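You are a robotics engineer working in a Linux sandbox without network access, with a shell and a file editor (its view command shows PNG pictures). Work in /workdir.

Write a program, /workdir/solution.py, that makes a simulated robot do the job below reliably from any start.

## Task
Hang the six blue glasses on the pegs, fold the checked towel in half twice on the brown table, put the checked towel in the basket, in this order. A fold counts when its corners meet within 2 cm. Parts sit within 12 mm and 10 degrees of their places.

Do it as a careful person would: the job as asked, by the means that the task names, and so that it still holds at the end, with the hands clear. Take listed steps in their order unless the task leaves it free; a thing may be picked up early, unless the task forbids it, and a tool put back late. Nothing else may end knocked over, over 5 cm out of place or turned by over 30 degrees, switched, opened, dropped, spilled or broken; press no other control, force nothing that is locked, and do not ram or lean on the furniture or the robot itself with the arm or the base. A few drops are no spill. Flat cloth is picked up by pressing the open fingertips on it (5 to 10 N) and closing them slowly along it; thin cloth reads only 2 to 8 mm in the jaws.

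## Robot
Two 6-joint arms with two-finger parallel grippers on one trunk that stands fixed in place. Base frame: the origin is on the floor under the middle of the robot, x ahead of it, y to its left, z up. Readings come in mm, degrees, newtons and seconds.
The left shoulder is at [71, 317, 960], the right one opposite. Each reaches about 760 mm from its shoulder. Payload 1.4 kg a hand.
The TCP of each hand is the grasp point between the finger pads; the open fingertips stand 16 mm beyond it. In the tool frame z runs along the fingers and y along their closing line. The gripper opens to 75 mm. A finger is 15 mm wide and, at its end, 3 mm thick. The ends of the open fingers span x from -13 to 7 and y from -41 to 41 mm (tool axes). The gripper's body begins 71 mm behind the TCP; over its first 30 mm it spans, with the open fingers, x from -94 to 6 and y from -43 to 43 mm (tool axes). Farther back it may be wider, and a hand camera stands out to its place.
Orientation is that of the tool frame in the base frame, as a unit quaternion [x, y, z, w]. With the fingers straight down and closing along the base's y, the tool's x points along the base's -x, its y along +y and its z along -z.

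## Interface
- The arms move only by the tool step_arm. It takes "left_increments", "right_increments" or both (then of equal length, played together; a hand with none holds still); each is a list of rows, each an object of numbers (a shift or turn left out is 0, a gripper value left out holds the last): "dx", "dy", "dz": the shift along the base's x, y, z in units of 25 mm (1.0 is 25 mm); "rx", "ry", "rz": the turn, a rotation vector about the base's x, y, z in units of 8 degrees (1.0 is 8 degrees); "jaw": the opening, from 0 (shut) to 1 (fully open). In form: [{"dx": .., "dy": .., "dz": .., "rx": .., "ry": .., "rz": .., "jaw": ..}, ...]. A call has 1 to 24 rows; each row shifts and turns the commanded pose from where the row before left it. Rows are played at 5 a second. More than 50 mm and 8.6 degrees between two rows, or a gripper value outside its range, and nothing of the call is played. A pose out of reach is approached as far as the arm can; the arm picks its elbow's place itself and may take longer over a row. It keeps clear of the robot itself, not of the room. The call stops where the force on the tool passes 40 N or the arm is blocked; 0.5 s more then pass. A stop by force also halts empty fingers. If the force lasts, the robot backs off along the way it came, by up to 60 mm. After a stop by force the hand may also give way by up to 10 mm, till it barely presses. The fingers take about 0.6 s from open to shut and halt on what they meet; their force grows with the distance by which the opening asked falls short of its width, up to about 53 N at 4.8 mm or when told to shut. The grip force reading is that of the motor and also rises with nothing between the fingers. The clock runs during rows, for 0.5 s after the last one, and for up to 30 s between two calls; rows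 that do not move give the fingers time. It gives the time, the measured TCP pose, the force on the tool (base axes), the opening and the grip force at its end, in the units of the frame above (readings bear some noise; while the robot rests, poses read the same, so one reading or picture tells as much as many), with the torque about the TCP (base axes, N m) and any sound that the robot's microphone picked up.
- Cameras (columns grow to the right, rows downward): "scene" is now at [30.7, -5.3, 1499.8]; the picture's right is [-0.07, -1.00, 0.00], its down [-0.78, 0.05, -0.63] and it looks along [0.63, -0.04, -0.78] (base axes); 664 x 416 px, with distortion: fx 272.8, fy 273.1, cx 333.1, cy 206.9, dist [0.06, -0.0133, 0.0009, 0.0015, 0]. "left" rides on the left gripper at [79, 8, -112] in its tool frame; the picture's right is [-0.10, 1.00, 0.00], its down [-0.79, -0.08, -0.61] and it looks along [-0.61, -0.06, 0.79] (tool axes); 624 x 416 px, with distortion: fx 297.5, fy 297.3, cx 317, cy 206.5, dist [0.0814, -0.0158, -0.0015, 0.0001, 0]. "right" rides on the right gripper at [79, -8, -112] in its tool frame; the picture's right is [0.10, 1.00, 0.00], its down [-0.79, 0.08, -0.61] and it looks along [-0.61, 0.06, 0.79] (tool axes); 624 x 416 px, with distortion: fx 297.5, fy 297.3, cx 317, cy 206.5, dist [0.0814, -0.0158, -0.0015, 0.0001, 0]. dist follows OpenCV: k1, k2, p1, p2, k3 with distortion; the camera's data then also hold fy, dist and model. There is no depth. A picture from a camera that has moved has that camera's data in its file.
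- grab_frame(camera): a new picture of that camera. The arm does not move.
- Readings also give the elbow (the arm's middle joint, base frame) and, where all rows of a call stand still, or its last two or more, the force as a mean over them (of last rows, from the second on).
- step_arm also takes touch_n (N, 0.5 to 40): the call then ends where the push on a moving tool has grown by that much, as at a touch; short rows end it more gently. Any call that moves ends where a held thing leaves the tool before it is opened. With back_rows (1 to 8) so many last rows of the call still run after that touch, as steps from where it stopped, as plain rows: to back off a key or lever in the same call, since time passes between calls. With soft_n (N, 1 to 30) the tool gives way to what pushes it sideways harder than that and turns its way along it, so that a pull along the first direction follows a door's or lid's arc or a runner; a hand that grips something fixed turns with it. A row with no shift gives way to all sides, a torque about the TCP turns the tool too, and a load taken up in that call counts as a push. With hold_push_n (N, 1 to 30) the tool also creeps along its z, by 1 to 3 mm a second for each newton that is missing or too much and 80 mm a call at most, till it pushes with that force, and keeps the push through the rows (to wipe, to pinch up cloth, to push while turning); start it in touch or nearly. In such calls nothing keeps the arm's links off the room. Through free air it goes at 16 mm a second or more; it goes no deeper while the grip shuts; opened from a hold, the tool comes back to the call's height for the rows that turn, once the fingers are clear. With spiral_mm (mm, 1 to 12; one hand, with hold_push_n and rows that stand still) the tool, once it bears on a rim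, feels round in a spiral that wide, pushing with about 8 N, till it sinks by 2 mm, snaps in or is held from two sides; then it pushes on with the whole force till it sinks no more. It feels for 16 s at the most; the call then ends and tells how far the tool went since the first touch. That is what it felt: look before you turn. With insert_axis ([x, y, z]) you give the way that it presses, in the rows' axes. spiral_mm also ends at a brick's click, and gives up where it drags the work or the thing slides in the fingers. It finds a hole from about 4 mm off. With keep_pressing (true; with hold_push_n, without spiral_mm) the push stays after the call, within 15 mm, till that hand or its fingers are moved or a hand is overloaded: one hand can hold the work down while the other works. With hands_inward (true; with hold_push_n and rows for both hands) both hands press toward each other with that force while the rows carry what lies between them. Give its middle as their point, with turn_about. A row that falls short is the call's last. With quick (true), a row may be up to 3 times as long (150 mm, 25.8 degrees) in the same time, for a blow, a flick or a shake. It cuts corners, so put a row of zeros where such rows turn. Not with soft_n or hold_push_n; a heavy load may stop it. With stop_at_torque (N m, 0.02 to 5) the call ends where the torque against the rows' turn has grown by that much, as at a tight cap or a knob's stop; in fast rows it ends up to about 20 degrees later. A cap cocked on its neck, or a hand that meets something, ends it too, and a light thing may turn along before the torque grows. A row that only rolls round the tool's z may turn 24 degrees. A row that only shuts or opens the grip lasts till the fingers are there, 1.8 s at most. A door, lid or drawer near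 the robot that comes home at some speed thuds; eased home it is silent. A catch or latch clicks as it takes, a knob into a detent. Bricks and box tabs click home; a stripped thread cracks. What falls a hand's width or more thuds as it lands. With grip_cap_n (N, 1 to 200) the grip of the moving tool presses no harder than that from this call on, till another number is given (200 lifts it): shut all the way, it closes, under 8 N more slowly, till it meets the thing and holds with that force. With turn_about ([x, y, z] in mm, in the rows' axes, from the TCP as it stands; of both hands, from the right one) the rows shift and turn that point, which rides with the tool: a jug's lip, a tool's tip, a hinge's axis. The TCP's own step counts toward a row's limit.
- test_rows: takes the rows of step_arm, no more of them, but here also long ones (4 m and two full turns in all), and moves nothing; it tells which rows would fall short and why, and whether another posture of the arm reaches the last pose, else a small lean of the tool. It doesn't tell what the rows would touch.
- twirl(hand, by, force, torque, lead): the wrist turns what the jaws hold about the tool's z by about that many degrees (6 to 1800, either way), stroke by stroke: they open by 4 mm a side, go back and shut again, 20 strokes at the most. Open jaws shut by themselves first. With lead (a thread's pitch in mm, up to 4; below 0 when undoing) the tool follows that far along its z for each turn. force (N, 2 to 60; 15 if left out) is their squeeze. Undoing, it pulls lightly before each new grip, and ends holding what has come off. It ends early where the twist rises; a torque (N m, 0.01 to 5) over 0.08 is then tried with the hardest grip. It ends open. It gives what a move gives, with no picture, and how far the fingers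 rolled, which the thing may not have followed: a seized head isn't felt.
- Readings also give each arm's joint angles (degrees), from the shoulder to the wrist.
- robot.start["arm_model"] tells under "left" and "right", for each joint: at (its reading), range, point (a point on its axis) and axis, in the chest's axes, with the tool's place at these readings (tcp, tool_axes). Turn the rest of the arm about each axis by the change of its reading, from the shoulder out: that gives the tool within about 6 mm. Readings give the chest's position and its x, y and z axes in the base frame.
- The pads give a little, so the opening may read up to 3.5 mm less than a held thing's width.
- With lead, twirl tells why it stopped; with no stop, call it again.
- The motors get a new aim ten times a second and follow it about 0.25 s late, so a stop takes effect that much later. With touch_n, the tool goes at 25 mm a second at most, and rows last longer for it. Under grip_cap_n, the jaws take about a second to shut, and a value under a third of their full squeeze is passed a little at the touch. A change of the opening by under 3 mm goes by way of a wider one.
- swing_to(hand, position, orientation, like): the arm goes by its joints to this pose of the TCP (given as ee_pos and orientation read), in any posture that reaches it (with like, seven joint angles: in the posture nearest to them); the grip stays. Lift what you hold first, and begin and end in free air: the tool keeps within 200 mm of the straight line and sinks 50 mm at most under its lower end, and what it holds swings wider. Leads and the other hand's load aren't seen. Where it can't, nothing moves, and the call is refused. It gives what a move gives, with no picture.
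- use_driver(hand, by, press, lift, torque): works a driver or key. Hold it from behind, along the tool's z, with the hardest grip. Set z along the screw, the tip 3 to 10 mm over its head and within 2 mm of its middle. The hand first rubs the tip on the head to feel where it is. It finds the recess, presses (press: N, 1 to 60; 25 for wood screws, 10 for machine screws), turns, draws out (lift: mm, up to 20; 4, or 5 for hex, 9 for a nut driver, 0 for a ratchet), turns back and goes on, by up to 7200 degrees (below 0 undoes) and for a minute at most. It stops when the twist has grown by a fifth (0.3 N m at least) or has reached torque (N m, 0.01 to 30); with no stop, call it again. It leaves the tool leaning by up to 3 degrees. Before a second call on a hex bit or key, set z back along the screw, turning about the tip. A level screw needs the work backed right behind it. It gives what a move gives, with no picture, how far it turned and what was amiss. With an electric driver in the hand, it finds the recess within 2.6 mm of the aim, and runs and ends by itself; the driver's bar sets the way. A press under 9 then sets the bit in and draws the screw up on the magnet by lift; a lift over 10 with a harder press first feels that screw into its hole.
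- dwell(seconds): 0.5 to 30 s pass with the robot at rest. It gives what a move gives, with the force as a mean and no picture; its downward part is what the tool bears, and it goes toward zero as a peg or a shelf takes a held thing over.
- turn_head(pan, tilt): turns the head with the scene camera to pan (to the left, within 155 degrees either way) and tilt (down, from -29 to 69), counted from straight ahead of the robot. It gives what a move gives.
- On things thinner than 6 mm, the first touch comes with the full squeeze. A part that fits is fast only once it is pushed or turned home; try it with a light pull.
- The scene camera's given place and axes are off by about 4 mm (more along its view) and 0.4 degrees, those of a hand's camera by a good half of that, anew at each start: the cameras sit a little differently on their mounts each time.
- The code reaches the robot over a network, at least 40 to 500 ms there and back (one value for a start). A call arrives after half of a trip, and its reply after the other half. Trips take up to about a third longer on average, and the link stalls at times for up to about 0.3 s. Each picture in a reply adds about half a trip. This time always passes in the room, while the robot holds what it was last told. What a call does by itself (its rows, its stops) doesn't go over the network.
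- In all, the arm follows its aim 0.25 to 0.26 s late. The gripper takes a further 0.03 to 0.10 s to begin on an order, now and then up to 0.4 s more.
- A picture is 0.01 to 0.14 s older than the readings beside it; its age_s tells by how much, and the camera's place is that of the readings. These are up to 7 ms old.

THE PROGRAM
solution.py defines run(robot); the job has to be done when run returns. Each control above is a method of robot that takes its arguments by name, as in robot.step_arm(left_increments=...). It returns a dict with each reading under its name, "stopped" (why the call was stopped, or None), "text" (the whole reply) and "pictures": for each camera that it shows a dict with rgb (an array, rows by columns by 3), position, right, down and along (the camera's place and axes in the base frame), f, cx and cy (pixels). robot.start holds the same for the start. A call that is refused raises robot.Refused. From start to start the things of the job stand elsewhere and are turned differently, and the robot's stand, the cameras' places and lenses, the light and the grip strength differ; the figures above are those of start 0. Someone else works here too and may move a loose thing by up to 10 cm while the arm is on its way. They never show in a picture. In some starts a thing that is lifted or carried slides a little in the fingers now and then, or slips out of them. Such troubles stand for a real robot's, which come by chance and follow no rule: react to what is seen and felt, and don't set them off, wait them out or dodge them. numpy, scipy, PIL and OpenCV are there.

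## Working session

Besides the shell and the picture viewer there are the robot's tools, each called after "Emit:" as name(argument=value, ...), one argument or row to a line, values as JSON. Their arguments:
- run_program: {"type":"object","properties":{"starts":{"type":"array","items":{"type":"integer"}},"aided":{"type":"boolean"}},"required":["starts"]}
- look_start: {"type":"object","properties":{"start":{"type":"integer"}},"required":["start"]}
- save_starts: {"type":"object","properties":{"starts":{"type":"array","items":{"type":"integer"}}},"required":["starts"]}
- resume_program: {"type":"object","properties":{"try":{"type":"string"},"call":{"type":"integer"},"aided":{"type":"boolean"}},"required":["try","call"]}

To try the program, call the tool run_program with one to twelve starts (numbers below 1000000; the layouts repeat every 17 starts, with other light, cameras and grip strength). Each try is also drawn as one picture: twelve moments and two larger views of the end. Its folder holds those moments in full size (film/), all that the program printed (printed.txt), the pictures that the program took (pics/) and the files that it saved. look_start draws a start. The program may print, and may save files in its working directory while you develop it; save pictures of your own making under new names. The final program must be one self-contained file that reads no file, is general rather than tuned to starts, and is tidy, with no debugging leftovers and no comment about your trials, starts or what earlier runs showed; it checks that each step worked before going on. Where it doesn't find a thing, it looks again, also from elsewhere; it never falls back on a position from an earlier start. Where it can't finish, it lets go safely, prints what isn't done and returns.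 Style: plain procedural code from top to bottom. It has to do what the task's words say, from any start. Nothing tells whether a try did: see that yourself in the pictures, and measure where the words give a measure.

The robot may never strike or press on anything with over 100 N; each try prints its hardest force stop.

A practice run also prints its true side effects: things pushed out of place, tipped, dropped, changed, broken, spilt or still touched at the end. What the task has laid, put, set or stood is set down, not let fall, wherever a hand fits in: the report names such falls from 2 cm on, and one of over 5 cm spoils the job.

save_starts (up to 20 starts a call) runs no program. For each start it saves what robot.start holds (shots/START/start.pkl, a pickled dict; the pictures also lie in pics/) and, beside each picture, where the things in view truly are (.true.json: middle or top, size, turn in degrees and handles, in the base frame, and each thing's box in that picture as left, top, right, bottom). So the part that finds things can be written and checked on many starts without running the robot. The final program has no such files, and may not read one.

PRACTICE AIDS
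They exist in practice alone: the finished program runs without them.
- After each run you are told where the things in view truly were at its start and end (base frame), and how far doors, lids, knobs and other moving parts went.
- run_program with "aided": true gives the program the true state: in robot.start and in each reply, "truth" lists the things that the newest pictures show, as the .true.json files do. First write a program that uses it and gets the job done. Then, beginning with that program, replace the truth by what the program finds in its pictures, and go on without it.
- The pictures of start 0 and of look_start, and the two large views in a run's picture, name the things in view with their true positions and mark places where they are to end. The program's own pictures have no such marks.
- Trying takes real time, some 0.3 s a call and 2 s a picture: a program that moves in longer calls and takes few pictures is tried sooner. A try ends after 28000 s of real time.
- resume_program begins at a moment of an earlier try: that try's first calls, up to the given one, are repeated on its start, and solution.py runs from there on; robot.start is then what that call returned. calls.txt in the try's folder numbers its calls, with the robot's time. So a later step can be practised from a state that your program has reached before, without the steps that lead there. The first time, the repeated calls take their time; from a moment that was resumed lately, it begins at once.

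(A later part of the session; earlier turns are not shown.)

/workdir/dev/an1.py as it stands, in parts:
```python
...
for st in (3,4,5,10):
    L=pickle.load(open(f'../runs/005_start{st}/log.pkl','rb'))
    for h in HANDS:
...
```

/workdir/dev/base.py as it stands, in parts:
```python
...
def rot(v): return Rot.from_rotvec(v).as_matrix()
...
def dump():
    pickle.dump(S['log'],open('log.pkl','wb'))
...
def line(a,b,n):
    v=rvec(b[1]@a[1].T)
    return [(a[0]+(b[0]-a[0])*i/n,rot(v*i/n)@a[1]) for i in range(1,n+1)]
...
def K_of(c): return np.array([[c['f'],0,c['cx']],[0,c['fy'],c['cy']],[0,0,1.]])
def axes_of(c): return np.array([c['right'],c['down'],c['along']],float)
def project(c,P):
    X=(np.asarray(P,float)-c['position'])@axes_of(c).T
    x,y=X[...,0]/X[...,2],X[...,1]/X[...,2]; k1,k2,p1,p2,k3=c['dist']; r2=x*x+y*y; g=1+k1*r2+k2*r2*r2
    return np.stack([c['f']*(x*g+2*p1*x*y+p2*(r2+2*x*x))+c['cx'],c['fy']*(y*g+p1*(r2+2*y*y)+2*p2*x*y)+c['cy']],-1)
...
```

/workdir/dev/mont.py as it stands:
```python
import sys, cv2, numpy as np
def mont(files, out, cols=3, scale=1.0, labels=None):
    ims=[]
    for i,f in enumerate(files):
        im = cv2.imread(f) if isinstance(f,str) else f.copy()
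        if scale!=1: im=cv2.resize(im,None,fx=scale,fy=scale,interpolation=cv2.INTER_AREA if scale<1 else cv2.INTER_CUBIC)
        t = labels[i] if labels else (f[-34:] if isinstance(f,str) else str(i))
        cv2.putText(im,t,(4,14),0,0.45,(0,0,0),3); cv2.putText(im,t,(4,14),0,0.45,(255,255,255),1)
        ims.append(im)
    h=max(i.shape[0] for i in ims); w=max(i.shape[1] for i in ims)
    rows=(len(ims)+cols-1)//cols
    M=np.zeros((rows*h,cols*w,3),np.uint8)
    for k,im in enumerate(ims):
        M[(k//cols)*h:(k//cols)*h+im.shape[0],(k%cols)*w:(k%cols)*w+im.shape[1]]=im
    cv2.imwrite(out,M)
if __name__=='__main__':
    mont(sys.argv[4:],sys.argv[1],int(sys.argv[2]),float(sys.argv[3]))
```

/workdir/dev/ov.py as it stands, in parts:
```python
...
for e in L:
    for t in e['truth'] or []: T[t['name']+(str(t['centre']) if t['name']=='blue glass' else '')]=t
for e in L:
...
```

View /workdir/dev/m1.png

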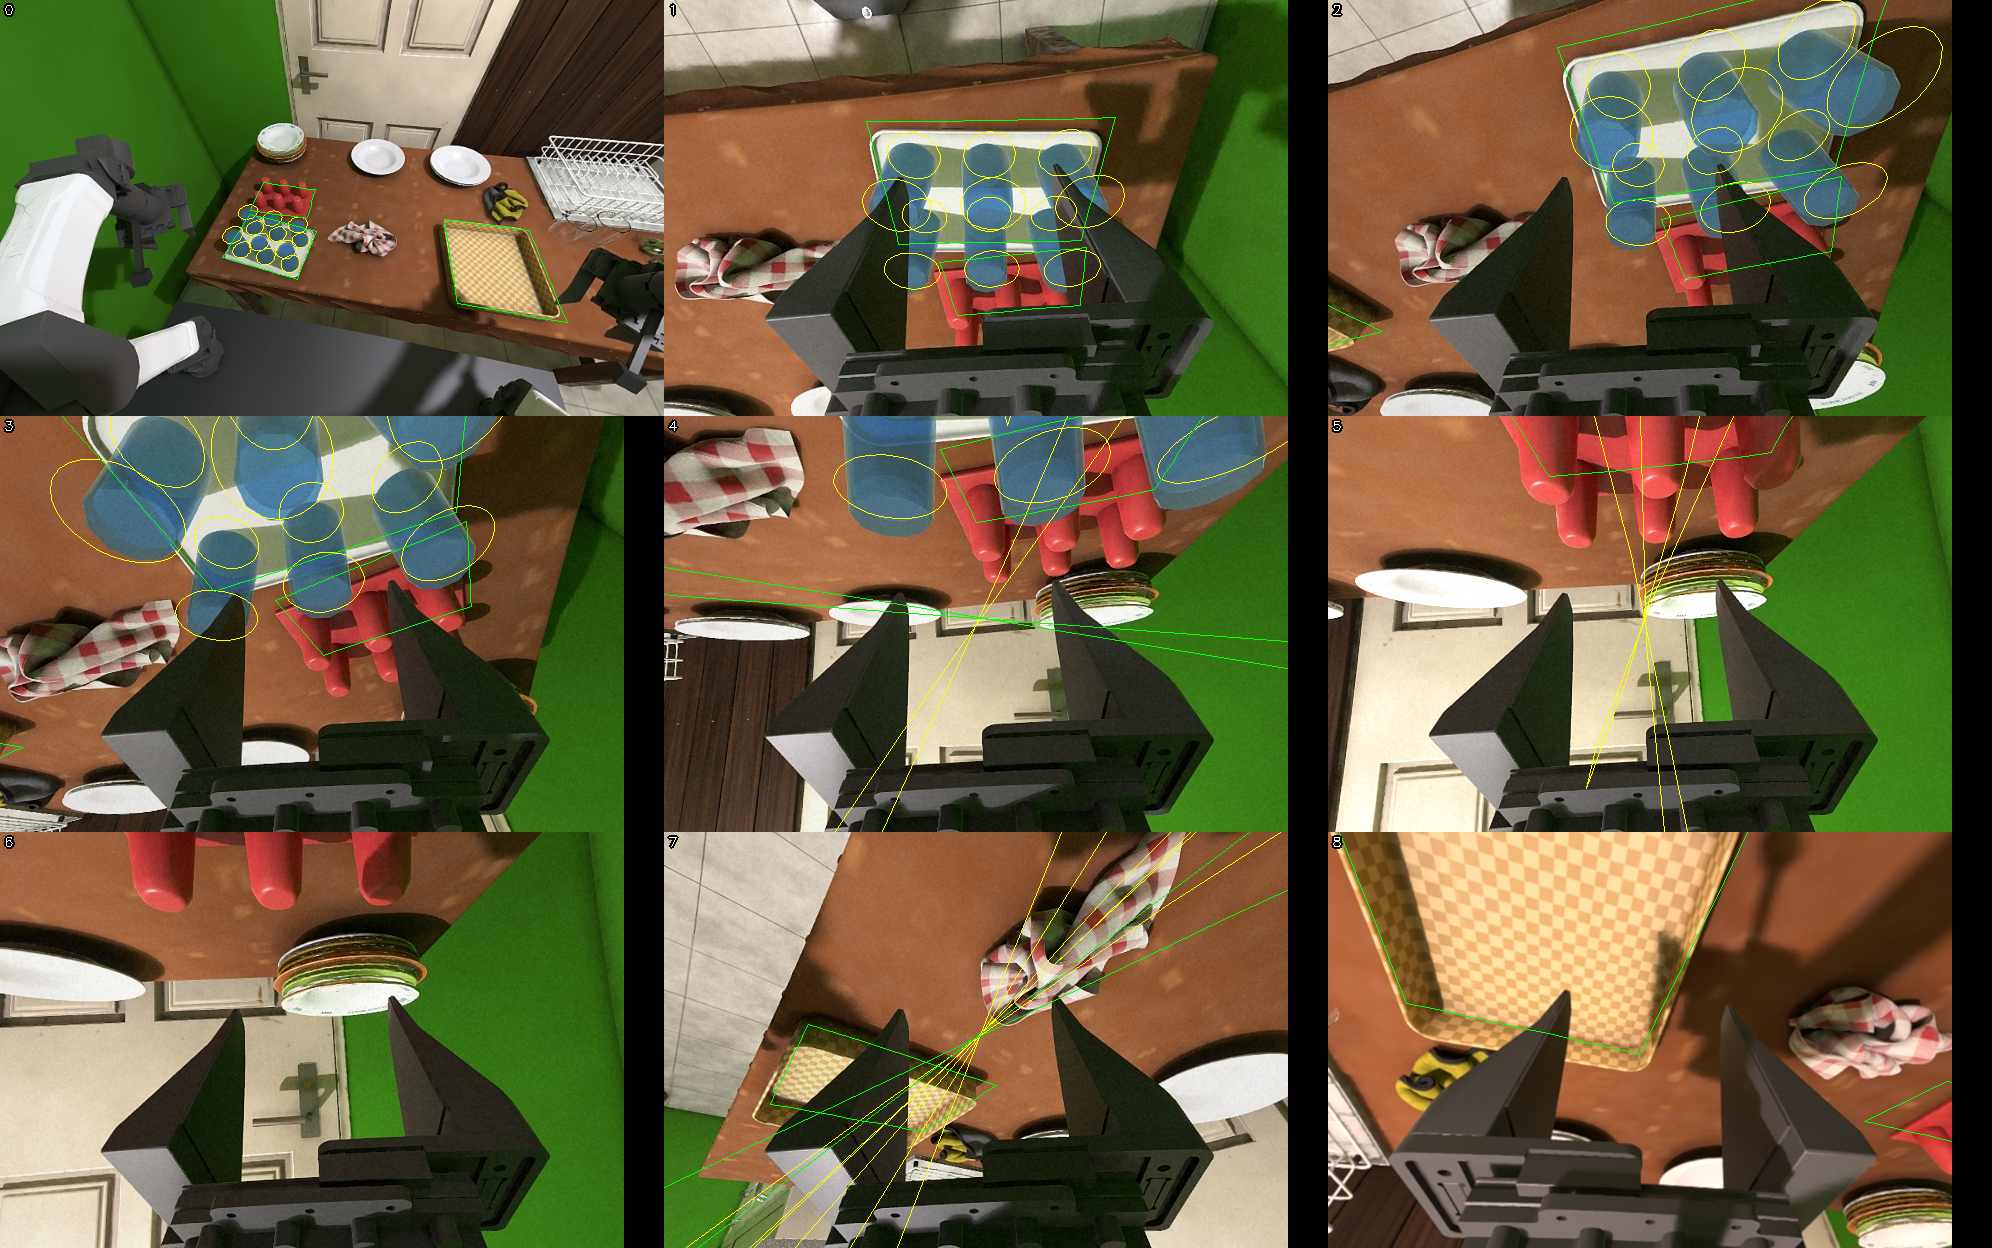

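```bash
cd /workdir/dev; cat > col.py <<'E'
from base import *
from mont import mont
ims=[]
for st in (0,6,8,13):
    s=pickle.load(open(f'../shots/{st}/start.pkl','rb'))
    for cam in ('scene','left'):
        rgb=cv2.GaussianBlur(s['pictures'][cam]['rgb'].astype(np.float32),(0,0),0.8)
        r,g,b=rgb[...,0],rgb[...,1],rgb[...,2]
        blue=(b-r)/(b+r+20); red=(r-1.0*g-0.0*b)/(r+g+20)
        x=np.dstack([np.clip(blue*400,0,255),np.clip((b-g)/(b+g+20)*600+128,0,255)*0,np.clip(red*400,0,255)]).astype(np.uint8)
        ims+= [x]
mont(ims,'m1.png',4,0.75)
im=cv2.imread('../runs/005_start3/pics/'+sorted(f for f in __import__('os').listdir('../runs/005_start3/pics') if 'left.png' in f)[7])
im2=cv2.imread('../runs/005_start5/pics/'+sorted(f for f in __import__('os').listdir('../runs/005_start5/pics') if 'left.png' in f)[6])
mont([im[:250],im2[:250]],'m2.png',1,2.5)
E
python3 col.py
```

```text
(no output)
```

View /workdir/dev/m1.png

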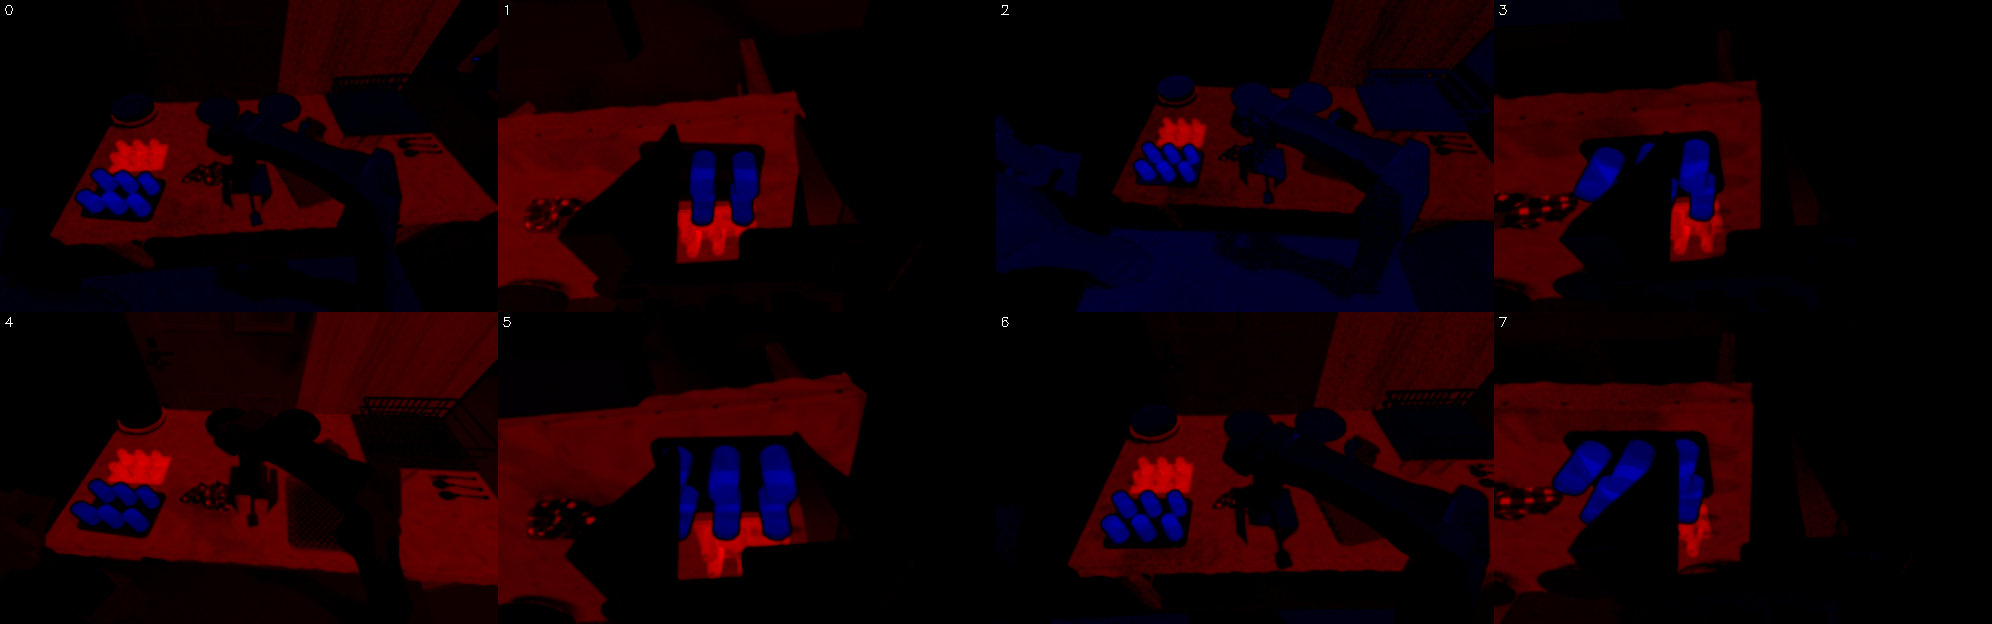

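View /workdir/dev/m2.png

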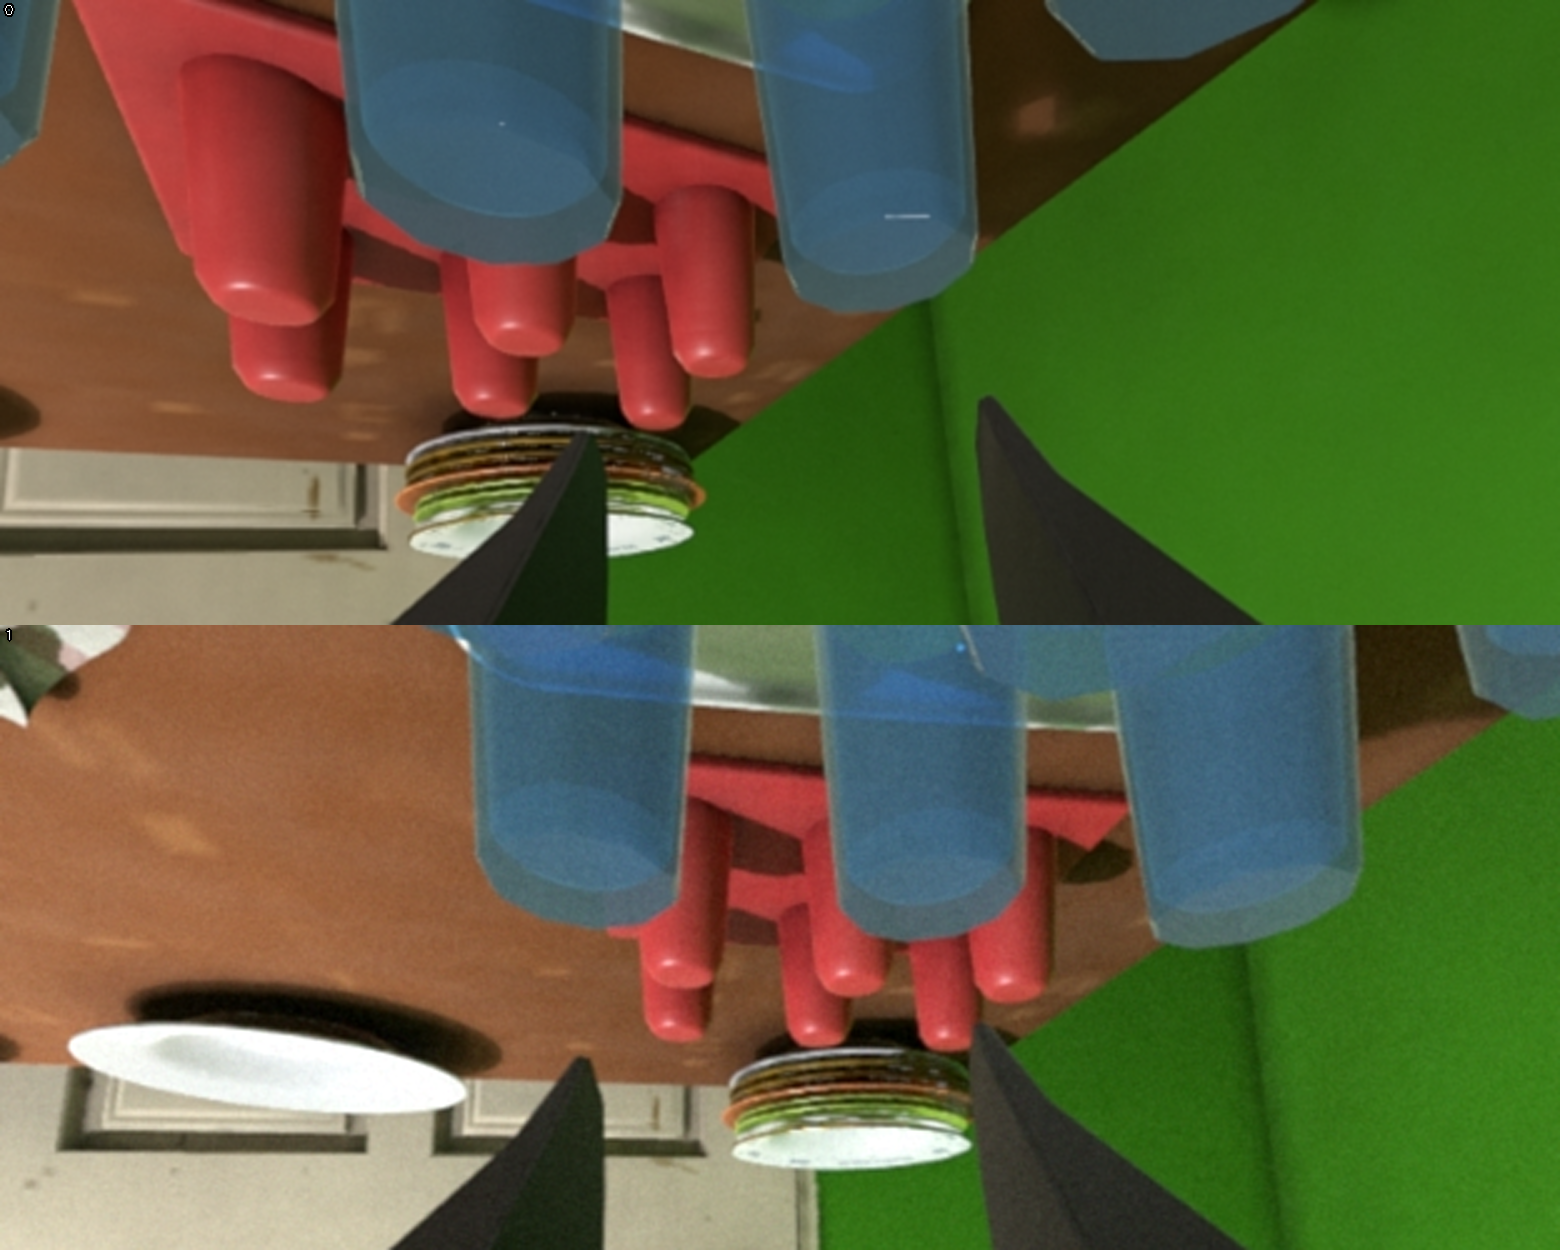

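```bash
cd /workdir/dev; cat > sil.py <<'E'
from base import *
from scipy.optimize import least_squares
from scipy import ndimage as ndi
ANG=np.linspace(0,2*np.pi,20,endpoint=False); RING=np.c_[np.cos(ANG),np.sin(ANG),0*ANG]
def solid(xy,prof): return np.concatenate([RING*r+[xy[0],xy[1],z] for r,z in prof])
def flat_uv(c,uv): 
    return cv2.undistortPoints(np.asarray(uv,float).reshape(-1,1,2),K_of(c),np.array(c['dist'],float))[:,0]*c['f']
def sdf(pos,ax,f,bodies,pts):
    best=np.full(len(pts),60.)
    for B in bodies:
        X=(B-pos)@ax.T
        X=X[X[:,2]>15]
        if len(X)<6: continue
        p=X[:,:2]/X[:,2:]*f
        hull=p[cv2.convexHull(p.astype(np.float32),returnPoints=False)[:,0]]
        e=np.roll(hull,-1,0)-hull; n=np.c_[e[:,1],-e[:,0]]/(np.linalg.norm(e,axis=1)[:,None]+1e-9)
        best=np.minimum(best,(pts@n.T-(n*hull).sum(1)).max(1))
    return best
def chans(c):
    rgb=cv2.GaussianBlur(c['rgb'].astype(np.float32),(0,0),0.8)
    r,g,b=rgb[...,0],rgb[...,1],rgb[...,2]
    return rgb,(b-r)/(b+r+20),(r-g)/(r+g+20)+np.minimum(0,(b-g)/(b+g+20))
def edge(mask,bad,step=3):
    m=mask.astype(np.uint8)
    cs,_=cv2.findContours(cv2.resize(m,None,fx=2,fy=2,interpolation=cv2.INTER_NEAREST),cv2.RETR_LIST,cv2.CHAIN_APPROX_NONE)
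    P=[c[::step*2,0] for c in cs if len(c)>60]
    if not P: return np.zeros((0,2))
    P=np.concatenate(P); i=P//2
    H,W=m.shape
    ok=(i[:,0]>2)&(i[:,1]>2)&(i[:,0]<W-3)&(i[:,1]<H-3)&~bad[i[:,1],i[:,0]]
    return (P[ok]-0.5)/2
def edges(c):
    rgb,bl,rd=chans(c)
    blue=ndi.binary_opening(bl>0.16,iterations=2); red=ndi.binary_opening(rd>0.3,iterations=2)
    lab,n=ndi.label(red); 
    if n: red=lab==1+np.argmax(ndi.sum(red,lab,range(1,n+1)))
    red=ndi.binary_fill_holes(red); 
    grey=ndi.binary_opening((rgb.max(2)<90)&(np.abs(bl)<0.1),iterations=2)
    bad=ndi.binary_dilation(grey,iterations=4)
    return edge(blue,bad),edge(red,bad|ndi.binary_dilation(blue,iterations=5))
E
cat > fit1.py <<'E'
from sil import *
from mont import mont
from scipy.sparse import lil_matrix
import sys
out={}
for st in (3,4,5,10):
    L=pickle.load(open(f'../runs/005_start{st}/log.pkl','rb'))
    G=np.array([t['centre'] for t in json.load(open(f'../shots/{st}/pics/000_scene.true.json'))['things'] if t['name']=='blue glass'])
    stand={3:(650,460),4:(600,310),5:(650,460),10:(650,360)}[st]
    V=[]
    for e in L:
        for cam,c in (e['pics'] or {}).items():
            if e['tag'] not in('L','survey'): continue
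            b,r=edges(c)
            if cam=='scene': 
                u=project(c,G.mean(0)); b=b[np.linalg.norm(b-u,axis=1)<80]
            V.append(dict(c=c,cam=cam,b=flat_uv(c,b) if len(b) else b,r=flat_uv(c,r) if len(r) else r,bp=b,rp=r,e=e))
    def bodies(s):
        gl=[solid(g,[(s[0],754),(s[1],849)]) for g in G]
        pg=[solid((stand[0]+i*s[2]/2,stand[1]+j*s[3]),[(s[4],756),(s[5],s[8]-5),(s[5]-4,s[8])]) for i in(-1,1) for j in (-1,0,1)]
        pl=np.array([[stand[0]+i*s[6],stand[1]+j*s[7],z] for i in(-1,1) for j in(-1,1) for z in(750,756)])
        return gl,pg+[pl]
    def cam(v,x): return v['c']['position']+x[:3],axes_of(v['c'])@rot(np.radians(x[3:])).T
    def res1(v,x,B):
        p,a=cam(v,x)
        return np.r_[sdf(p,a,v['c']['f'],B[0],v['b']),sdf(p,a,v['c']['f'],B[1],v['r']),x[:3]/8,x[3:]/4]
    s=np.array([29,25,72,73,17,14,72.5,110,824.]); X=np.zeros((len(V),6))
    for it,sc in enumerate((8,3,1.5,1,1)):
        B=bodies(s)
        for i,v in enumerate(V): X[i]=least_squares(lambda x:res1(v,x,B),X[i],loss='cauchy',f_scale=sc,diff_step=None,max_nfev=15).x
        if it: s=least_squares(lambda s:np.concatenate([res1(v,x,B_) for B_ in [bodies(s)] for v,x in zip(V,X)]),s,loss='cauchy',f_scale=sc,max_nfev=6).x
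    print(st,s); B=bodies(s); ims=[]
    for v,x in zip(V,X):
        r=res1(v,x,B); 
        txt=''
        if v['cam']=='left':
            tcp=np.array(v['e']['now']['left_ee_pos']); dt=x[:3]+(rot(np.radians(x[3:]))-np.eye(3))@(tcp-v['c']['position'])
            R=Rot.from_quat(v['e']['now']['left_orientation']).as_matrix()
            txt=f"tcp {tcp} err {dt} rot(tool) {R.T@x[3:]} q {np.delete(v['e']['now']['left_joint angles'],2)}"
        print(v['cam'],x,len(v['b']),len(v['r']),round(np.median(np.abs(r)),2),txt)
        im=cv2.cvtColor(v['c']['rgb'],cv2.COLOR_RGB2BGR).copy()
        for p,rr in zip(np.r_[v['bp'],v['rp']],r): cv2.circle(im,tuple(np.round(p).astype(int)),1,(0,255,0) if abs(rr)<1.5 else (0,255,255),-1)
        ims.append(im)
    mont(ims[3:12],f'f{st}.png',3,1)
    out[st]=[(v['cam'],x,v['e']['now'],len(v['b']),len(v['r'])) for v,x in zip(V,X)]
pickle.dump(out,open('fit1.pkl','wb'))
E
time python3 fit1.py
```

```text
3 [ 24.3  22.7  74.5  72.7  21.1  11.9  56.4 108.9 834.2]
scene [-13.   -2.2  13.7  -0.6  -0.7  -0. ] 180 83 0.61 
scene [-12.4  -8.    3.8  -0.   -0.7   0. ] 231 116 0.61 
scene [-14.8   0.   20.7  -0.9  -0.7  -0.1] 157 71 0.6 
left [-1.6 -5.3  4.2 -0.1  1.3 -0.6] 346 70 0.74 tcp [320.1 435.  957.1] err [-3.8 -6.2  2.4] rot(tool) [-0.5  1.1  0.6] q [-27.5  13.1  94.9  70.6  89.6  -1. ]
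left [-0.9  0.3  4.7  0.3  1.6 -1.1] 442 149 1.04 tcp [383.7 367.3 937.6] err [-3.7 -0.8  2.5] rot(tool) [-0.5  1.5  1.1] q [-12.   19.3  91.   65.7  89.5  -0.3]
left [-1.6 -6.7  5.8 -0.3  1.8 -1.1] 545 128 1.13 tcp [385.8 484.  929.9] err [-3.6 -8.7  3.1] rot(tool) [-0.7  1.6  1.2] q [-29.8  24.1  85.7  61.   91.4   8.5]
left [-0.3 -2.8  7.1  0.5  2.  -0.5] 545 278 1.39 tcp [442.6 429.8 919.3] err [-3.4 -2.8  3.6] rot(tool) [-0.4  1.9  0.7] q [-16.6  26.   85.7  54.1  91.1 -15.9]
left [-3.1 -2.8  1.3 -0.1  1.9 -0.8] 503 144 1.48 tcp [405.  427.9 923.8] err [-4.7 -4.6 -2.5] rot(tool) [-0.1  1.8  1. ] q [-20.1   7.2 111.3  34.2  90.   -2.1]
left [ 3.9 -2.5 12.   0.8  4.2  0.4] 244 214 1.05 tcp [469.9 382.1 921.3] err [ 1.6 -1.1  2.7] rot(tool) [-1.4  4.   0.8] q [-11.4   6.6 119.9   9.6  89.9  -0.1]
left [ 2.6 -7.5  8.   0.1  3.2  0.3] 212 276 1.56 tcp [471.9 484.9 920.6] err [ 1.  -6.9  1.5] rot(tool) [-1.5  2.6  1.2] q [-22.1  12.9 113.5   8.4  97.7   7.8]
left [-25.2   8.2 -59.4   3.4 -14.6  -2.3] 0 281 5.71 tcp [570.6 436.  924.7] err [-23.8   2.8 -23.1] rot(tool) [  2.3 -15.    1. ] q [-14.7  27.6  92.8  13.   91.1   1.3]
left [ 1.1 -1.1 -3.9  6.6  1.8 -4.4] 0 46 0.99 tcp [640.6 469.8 937.5] err [  3.  -10.8  -4.9] rot(tool) [-0.8 -0.2  8.1] q [-16.3  41.3  70.9  16.1  90.2   0.3]
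left [-7.  -8.8  3.6  1.6  0.2  0.1] 221 343 1.63 tcp [514.4 432.1 943.4] err [-7.2 -6.7  2.6] rot(tool) [-1.5  0.4  0.6] q [-17.8  33.8  69.5  54.3  79.7 -22.8]
left [-4.7  0.5 -1.3  1.6  1.9 -1. ] 438 186 1.23 tcp [431.3 312.7 928.8] err [-6.2  1.3 -2.2] rot(tool) [-2.1  0.2  1.6] q [ -4.5  12.7 102.3  46.8  94.8  43.6]
4 [ 23.9  22.9  73.1  72.9  13.9  12.4  43.5 111.  834.2]
scene [-5.6  1.2 27.1 -0.6  0.5 -0.6] 157 63 0.59 
scene [-8.8  0.9 19.8 -0.5  0.  -0.5] 188 81 0.5 
scene [-1.8  3.5 31.5 -0.7  0.8 -0.6] 147 59 0.58 
left [-21.2  -6.   -3.4   0.9  -2.1   2.4] 380 173 1.54 tcp [269.4 296.5 954.5] err [-16.9  -0.8  -0.6] rot(tool) [-1.  -2.  -2.4] q [  1.5  -4.  114.2  69.5  90.6  -0.4]
left [-4.2  1.2 10.6  0.8  1.8  2. ] 538 93 1.46 tcp [333.6 237.9 939.1] err [-6.7  5.6  7.8] rot(tool) [-0.5  1.9 -2. ] q [ 13.    8.5 104.3  63.4  90.4   0.5]
left [-6.3 -3.6 10.2 -1.2  1.7  1.6] 559 78 1.51 tcp [342.  350.5 930.2] err [-10.  -3.   7.] rot(tool) [ 0.3  2.  -1.7] q [-10.9   5.5 109.3  56.4  91.1   8.8]
left [-6.2 -0.1  9.8  0.1  1.9  2.4] 624 314 2.17 tcp [393.9 294.4 918.9] err [-8.   4.   6.5] rot(tool) [ 0.   2.1 -2.3] q [  3.5  11.1 105.8  49.1  91.  -15.4]
left [-11.4  -2.8   4.7  -0.5   1.1   1.9] 494 83 1.58 tcp [358.3 293.  927.2] err [-12.2   0.6   2.6] rot(tool) [-0.4  1.1 -1.9] q [  1.8  -8.8 126.4  34.4  90.3  -1.8]
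left [-2.2 -6.1 12.5  0.7  4.3  3.2] 253 148 1.39 tcp [416.8 247.9 923.3] err [-3.2  1.5  2.6] rot(tool) [-2.3  4.4 -2.3] q [  8.4  -5.7 131.4  11.   90.4   0.1]
left [ -6.2 -14.8   1.6  -0.7   0.3   3.5] 278 207 1.92 tcp [421.  347.1 921. ] err [-8.4 -7.   0.6] rot(tool) [-2.1  0.4 -2.9] q [ -4.7  -5.2 132.4   8.5  98.1   8.2]
left [ -53.2  107.  -186.8  -11.6  -36.3  -16.6] 0 283 2.35 tcp [521.9 295.3 923.5] err [-75.7  74.4 -99.8] rot(tool) [ 20.6 -36.    2.5] q [  1.   14.2 111.6   7.9  91.4   1.6]
left [-62.8  81.7  -1.1   0.7  -8.  -10.8] 0 95 1.77 tcp [585.3 330.4 928.5] err [-64.8  56.1  17.7] rot(tool) [ 8.1 -8.   7.1] q [-3.2 25.4 97.   8.1 90.4  0.5]
left [-5.1 -2.7 15.1  0.7  3.4  2.9] 248 334 2.49 tcp [467.7 297.9 944.7] err [-6.7  3.6  8.2] rot(tool) [-0.5  3.3 -2.9] q [ -1.4  18.   92.4  46.9  79.9 -23.1]
left [-4.4  1.1  1.6  1.   1.4  1.5] 536 238 1.65 tcp [384.4 172.1 928.2] err [-7.2  5.2 -0.4] rot(tool) [-1.9  0.6 -1.1] q [ 18.8   7.4 108.7  45.   94.7  43.5]
5 [ 25.4  22.7  71.9  72.9  16.7  12.2  62.  106.3 830.2]
scene [ 0.3 -2.5  8.4  0.5  0.  -0.3] 189 86 0.46 
scene [ 1.5 -3.9  4.9  0.6 -0.2 -0.3] 255 126 0.56 
scene [-1.5 -6.1  8.4  0.8  0.3 -0.1] 165 75 0.48 
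left [-6.3  2.   2.6 -1.1 -4.1  2.8] 410 79 0.78 tcp [323.5 449.2 957.7] err [-0.3  3.9  7.7] rot(tool) [ 2.8 -3.1 -2.9] q [-29.8  15.   92.4  71.   89.3  -0.8]
left [-5.7  2.4  2.9 -2.4 -2.2  2.6] 460 162 0.93 tcp [382.2 386.5 943.1] err [-2.2  2.   5.7] rot(tool) [ 2.7 -1.6 -2.8] q [-15.2  19.9  88.9  67.3  89.5  -0.5]
left [-6.9  0.1  4.5 -1.6 -3.3  1.2] 502 188 1.13 tcp [386.2 500.7 933.4] err [-2.6 -0.9  7.6] rot(tool) [ 3.1 -1.5 -1.7] q [-32.   26.2  82.   62.7  91.    7.9]
left [-6.7  2.2  3.5 -2.7 -2.8  3.3] 504 174 1.04 tcp [449.3 448.3 929.2] err [-2.9  4.3  8.4] rot(tool) [ 1.9 -2.3 -4.1] q [-18.9  27.4  81.4  55.6  90.8 -16.1]
left [-9.1  4.1  3.6 -2.4 -2.  -0.2] 483 160 1.51 tcp [404.7 445.2 924.7] err [-6.8  1.1  6.2] rot(tool) [ 2.7 -1.  -1.2] q [-22.5   8.4 109.7  34.5  90.4  -2.1]
left [-20.1   3.3  -4.5  -2.7  -5.    0.8] 301 222 2.12 tcp [462.5 398.7 913.2] err [-18.2   3.9   5.8] rot(tool) [ 2.3 -4.3 -3.1] q [-13.6   7.8 119.3  11.3  90.3  -0.4]
left [-0.1 -8.9 15.6 -1.2 -1.   0.8] 145 148 1.36 tcp [471.2 501.  922.2] err [-0.7 -7.7 16.1] rot(tool) [ 0.5 -0.1 -1.6] q [-24.1  14.  111.8   8.9  97.3   7.4]
left [  -2.2  -17.9 -154.    12.2  -30.3    5.5] 0 88 0.76 tcp [569.8 450.5 926.4] err [-16.7 -10.  -77.6] rot(tool) [ -5.5 -32.6  -2.2] q [-16.1  28.2  91.5  13.7  91.4   1.3]
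left [-3.2 -0.4  6.7 -0.2 -1.   0.2] 0 20 0.54 tcp [641.9 484.9 938. ] err [-3.2 -0.1  8.9] rot(tool) [ 0.2 -0.9 -0.5] q [-17.5  42.7  68.4  17.2  90.6   0.4]
left [-5.7 -0.8  1.5 -1.1 -3.7  2.9] 145 347 1.11 tcp [517.4 447.8 943.8] err [-0.6  4.1  9.8] rot(tool) [-0.6 -3.8 -2.9] q [-19.4  35.6  66.5  55.4  80.  -22.6]
left [-5.7  6.5  4.9 -2.2 -2.3 -0. ] 444 209 0.98 tcp [429.3 327.3 925.1] err [-2.4  3.4  5.7] rot(tool) [ 3.   0.2 -0.9] q [ -6.8  12.9 102.8  46.5  94.6  43.5]
10 [ 22.9  22.8  83.7  73.   24.3   9.9   7.2 110.9 835.3]
scene [-7.6 -4.  38.7 -0.6  0.2 -0.1] 185 91 0.7 
scene [-7.2 -0.9 34.6 -0.7  0.1 -0.2] 230 113 0.74 
scene [-4.9 -0.  43.2 -0.8  0.5 -0.2] 170 83 0.73 
left [ 5.8  0.2 18.6  0.2  4.6 -2.9] 368 115 1.22 tcp [322.2 346.6 957.3] err [-3.  -3.3 12.4] rot(tool) [-1.   4.4  2.9] q [ -9.8   7.2 101.9  69.5  90.6   0.7]
left [ 0.   4.4 11.4  1.4  3.3 -2.7] 507 165 1.47 tcp [386.4 286.  940.4] err [-6.8  3.1  6.3] rot(tool) [-1.   3.4  2.8] q [ 2.5 17.8 92.2 65.4 90.3  0.6]
left [-3.6 -2.5 13.8 -1.1  4.2 -2.8] 582 118 1.31 tcp [392.3 399.3 928.5] err [-9.5 -8.7  6.9] rot(tool) [-0.4  4.2  2.9] q [-17.2  18.4  94.   58.8  91.1   8.5]
left [ 3.5  1.7 16.5  1.2  4.8 -2.1] 590 204 1.55 tcp [442.7 345.2 920.5] err [-5.3  0.2  7.9] rot(tool) [0.3 4.7 2.5] q [ -4.5  21.9  91.2  52.8  90.8 -16.4]
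left [-2.6  1.1  9.6  1.2  4.4 -2.2] 512 94 1.8 tcp [404.9 343.7 923.3] err [-7.5 -2.   0.8] rot(tool) [-0.3  4.2  2.8] q [ -6.9   3.  116.   33.9  90.1  -2.1]
left [ 1.9  3.8  8.7  3.1  5.1 -1.2] 282 225 1.75 tcp [465.9 293.8 922.6] err [-1.2  2.9 -3.3] rot(tool) [-1.4  5.2  3. ] q [  0.9   4.2 121.9  10.5  90.1   0. ]
left [ 3.2 -6.2 14.3  1.6  8.2 -1. ] 266 189 1.5 tcp [470.3 398.6 921.2] err [-0.2 -7.7 -2.6] rot(tool) [-2.5  7.   4. ] q [-11.4   6.8 120.6   7.4  97.4   7.5]
left [-10.5   8.1   3.4   3.1   3.6  -1.8] 0 246 2.05 tcp [572.4 348.9 926. ] err [-11.8   5.   -4.8] rot(tool) [-1.1  3.2  3.7] q [-5.3 24.6 96.9 11.8 90.8  1.1]
left [-113.3   48.9   -2.4    0.    -5.8   -0.4] 0 82 1.91 tcp [641.8 381.7 940.8] err [-113.4   48.    11.7] rot(tool) [ 0.8 -5.8 -0.4] q [-7.9 36.8 77.8 13.6 90.6  0.5]
left [ 4.1 -0.8 12.6  2.3  4.5 -1.6] 261 334 1.77 tcp [517.4 347.  941.3] err [-3.1 -0.7  2.1] rot(tool) [-0.2  5.   1.8] q [ -7.3  30.3  75.4  51.8  80.2 -22.2]
left [-2.4  6.8 10.7  2.2  4.7 -3.3] 547 162 1.65 tcp [430.5 225.  923.3] err [-6.8  4.5  4.5] rot(tool) [-3.5  3.2  4. ] q [  8.9  14.8 100.7  46.7  94.7  43.6]
real	0m23.260s
user	0m30.324s
sys	0m0.160s
```

```bash
cd /workdir/dev; python3 -c "
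import cv2
im=cv2.imread('f3.png'); cv2.imwrite('m1.png',im[:832])"
```

```text
(no output)
```

View /workdir/dev/m1.png

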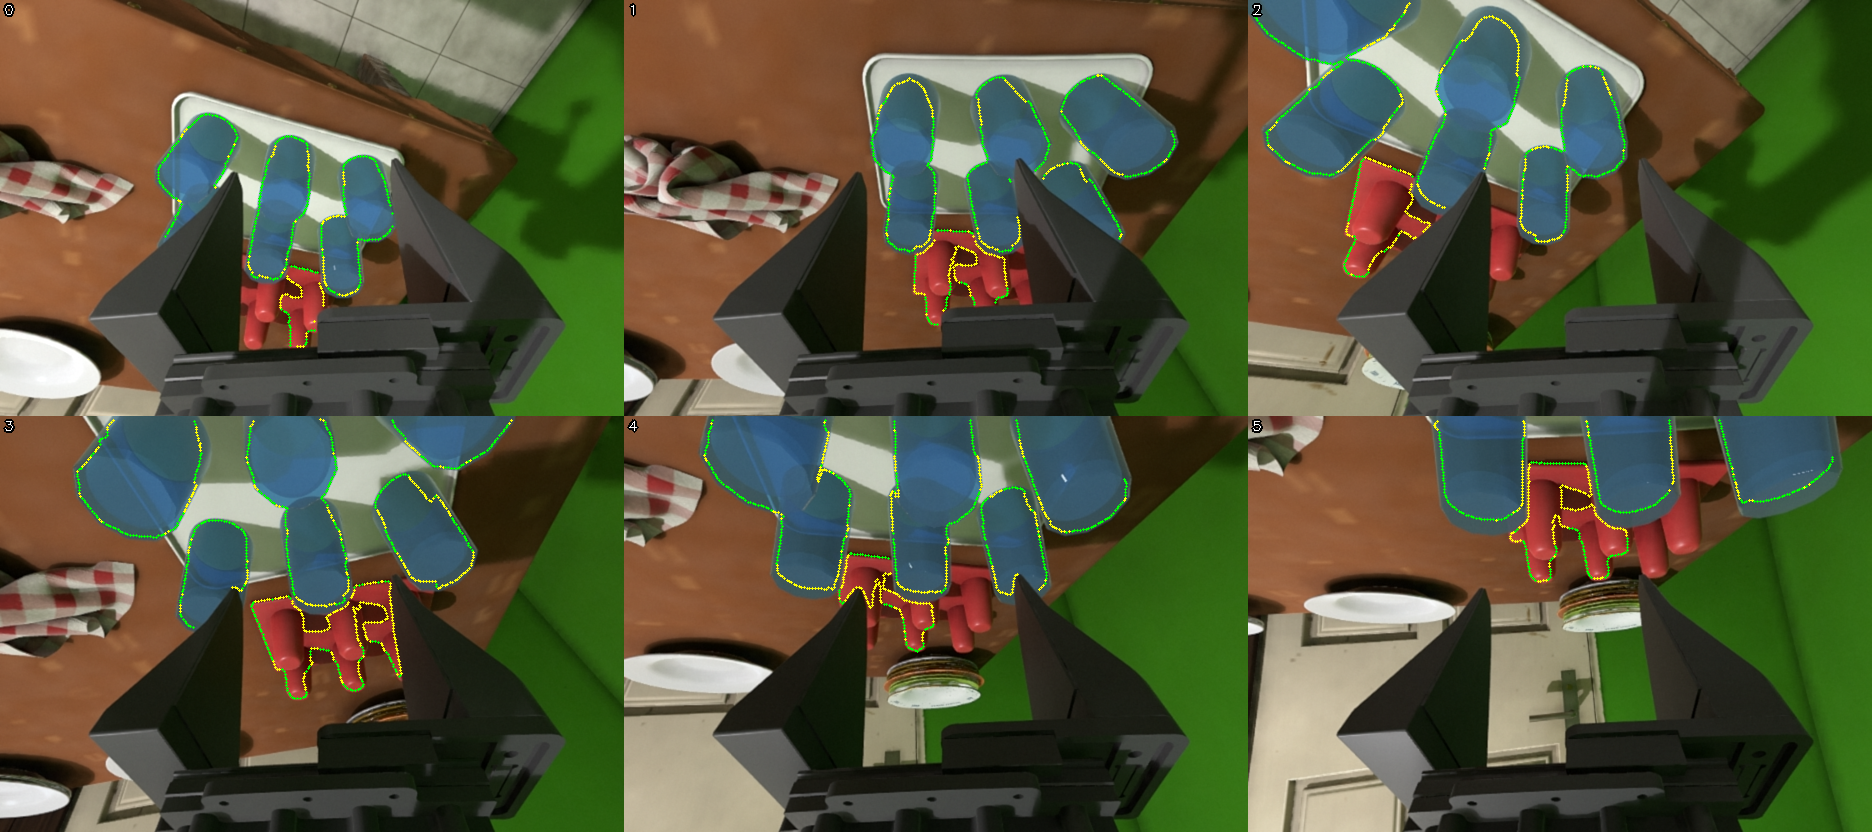

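```bash
cd /workdir/dev; cat > col2.py <<'E'
from base import *
from mont import mont
ims=[];lab=[]
def plot(rgb):
    rgb=cv2.GaussianBlur(rgb.astype(np.float32),(0,0),1.0).reshape(-1,3)
    l=np.log(rgb+8); u=l[:,0]-l[:,1]; v=l[:,2]-l[:,1]
    P=np.zeros((400,480,3),np.float32)+0; N=np.zeros((400,480))
    x=np.clip((u+1)*200,0,479).astype(int); y=np.clip((0.8-v)*200,0,399).astype(int)
    np.add.at(P,(y,x),rgb[:,::-1]); np.add.at(N,(y,x),1)
    P=np.where(N[...,None]>1,P/np.maximum(N,1)[...,None],128).astype(np.uint8)
    for k in np.arange(-1,1.5,0.5):
        cv2.line(P,(int((k+1)*200),0),(int((k+1)*200),399),(0,0,0) if k else (255,255,255),1); cv2.line(P,(0,int((0.8-k)*200)),(479,int((0.8-k)*200)),(0,0,0) if k else (255,255,255),1)
    return P
for st in (3,4,5,10):
    L=pickle.load(open(f'../runs/005_start{st}/log.pkl','rb'))
    P=[c for e in L for cam,c in (e['pics'] or {}).items()]
    ims+=[plot(P[6]['rgb'][:300,50:550])]; lab.append(f'{st} left')
for st in (0,6,8,13):
    s=pickle.load(open(f'../shots/{st}/start.pkl','rb'))
    ims+=[plot(s['pictures']['scene']['rgb'][140:300,120:300])]; lab.append(f'{st} scene')
mont(ims,'m1.png',4,1,lab)
E
python3 col2.py
```

```text
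(no output)
```

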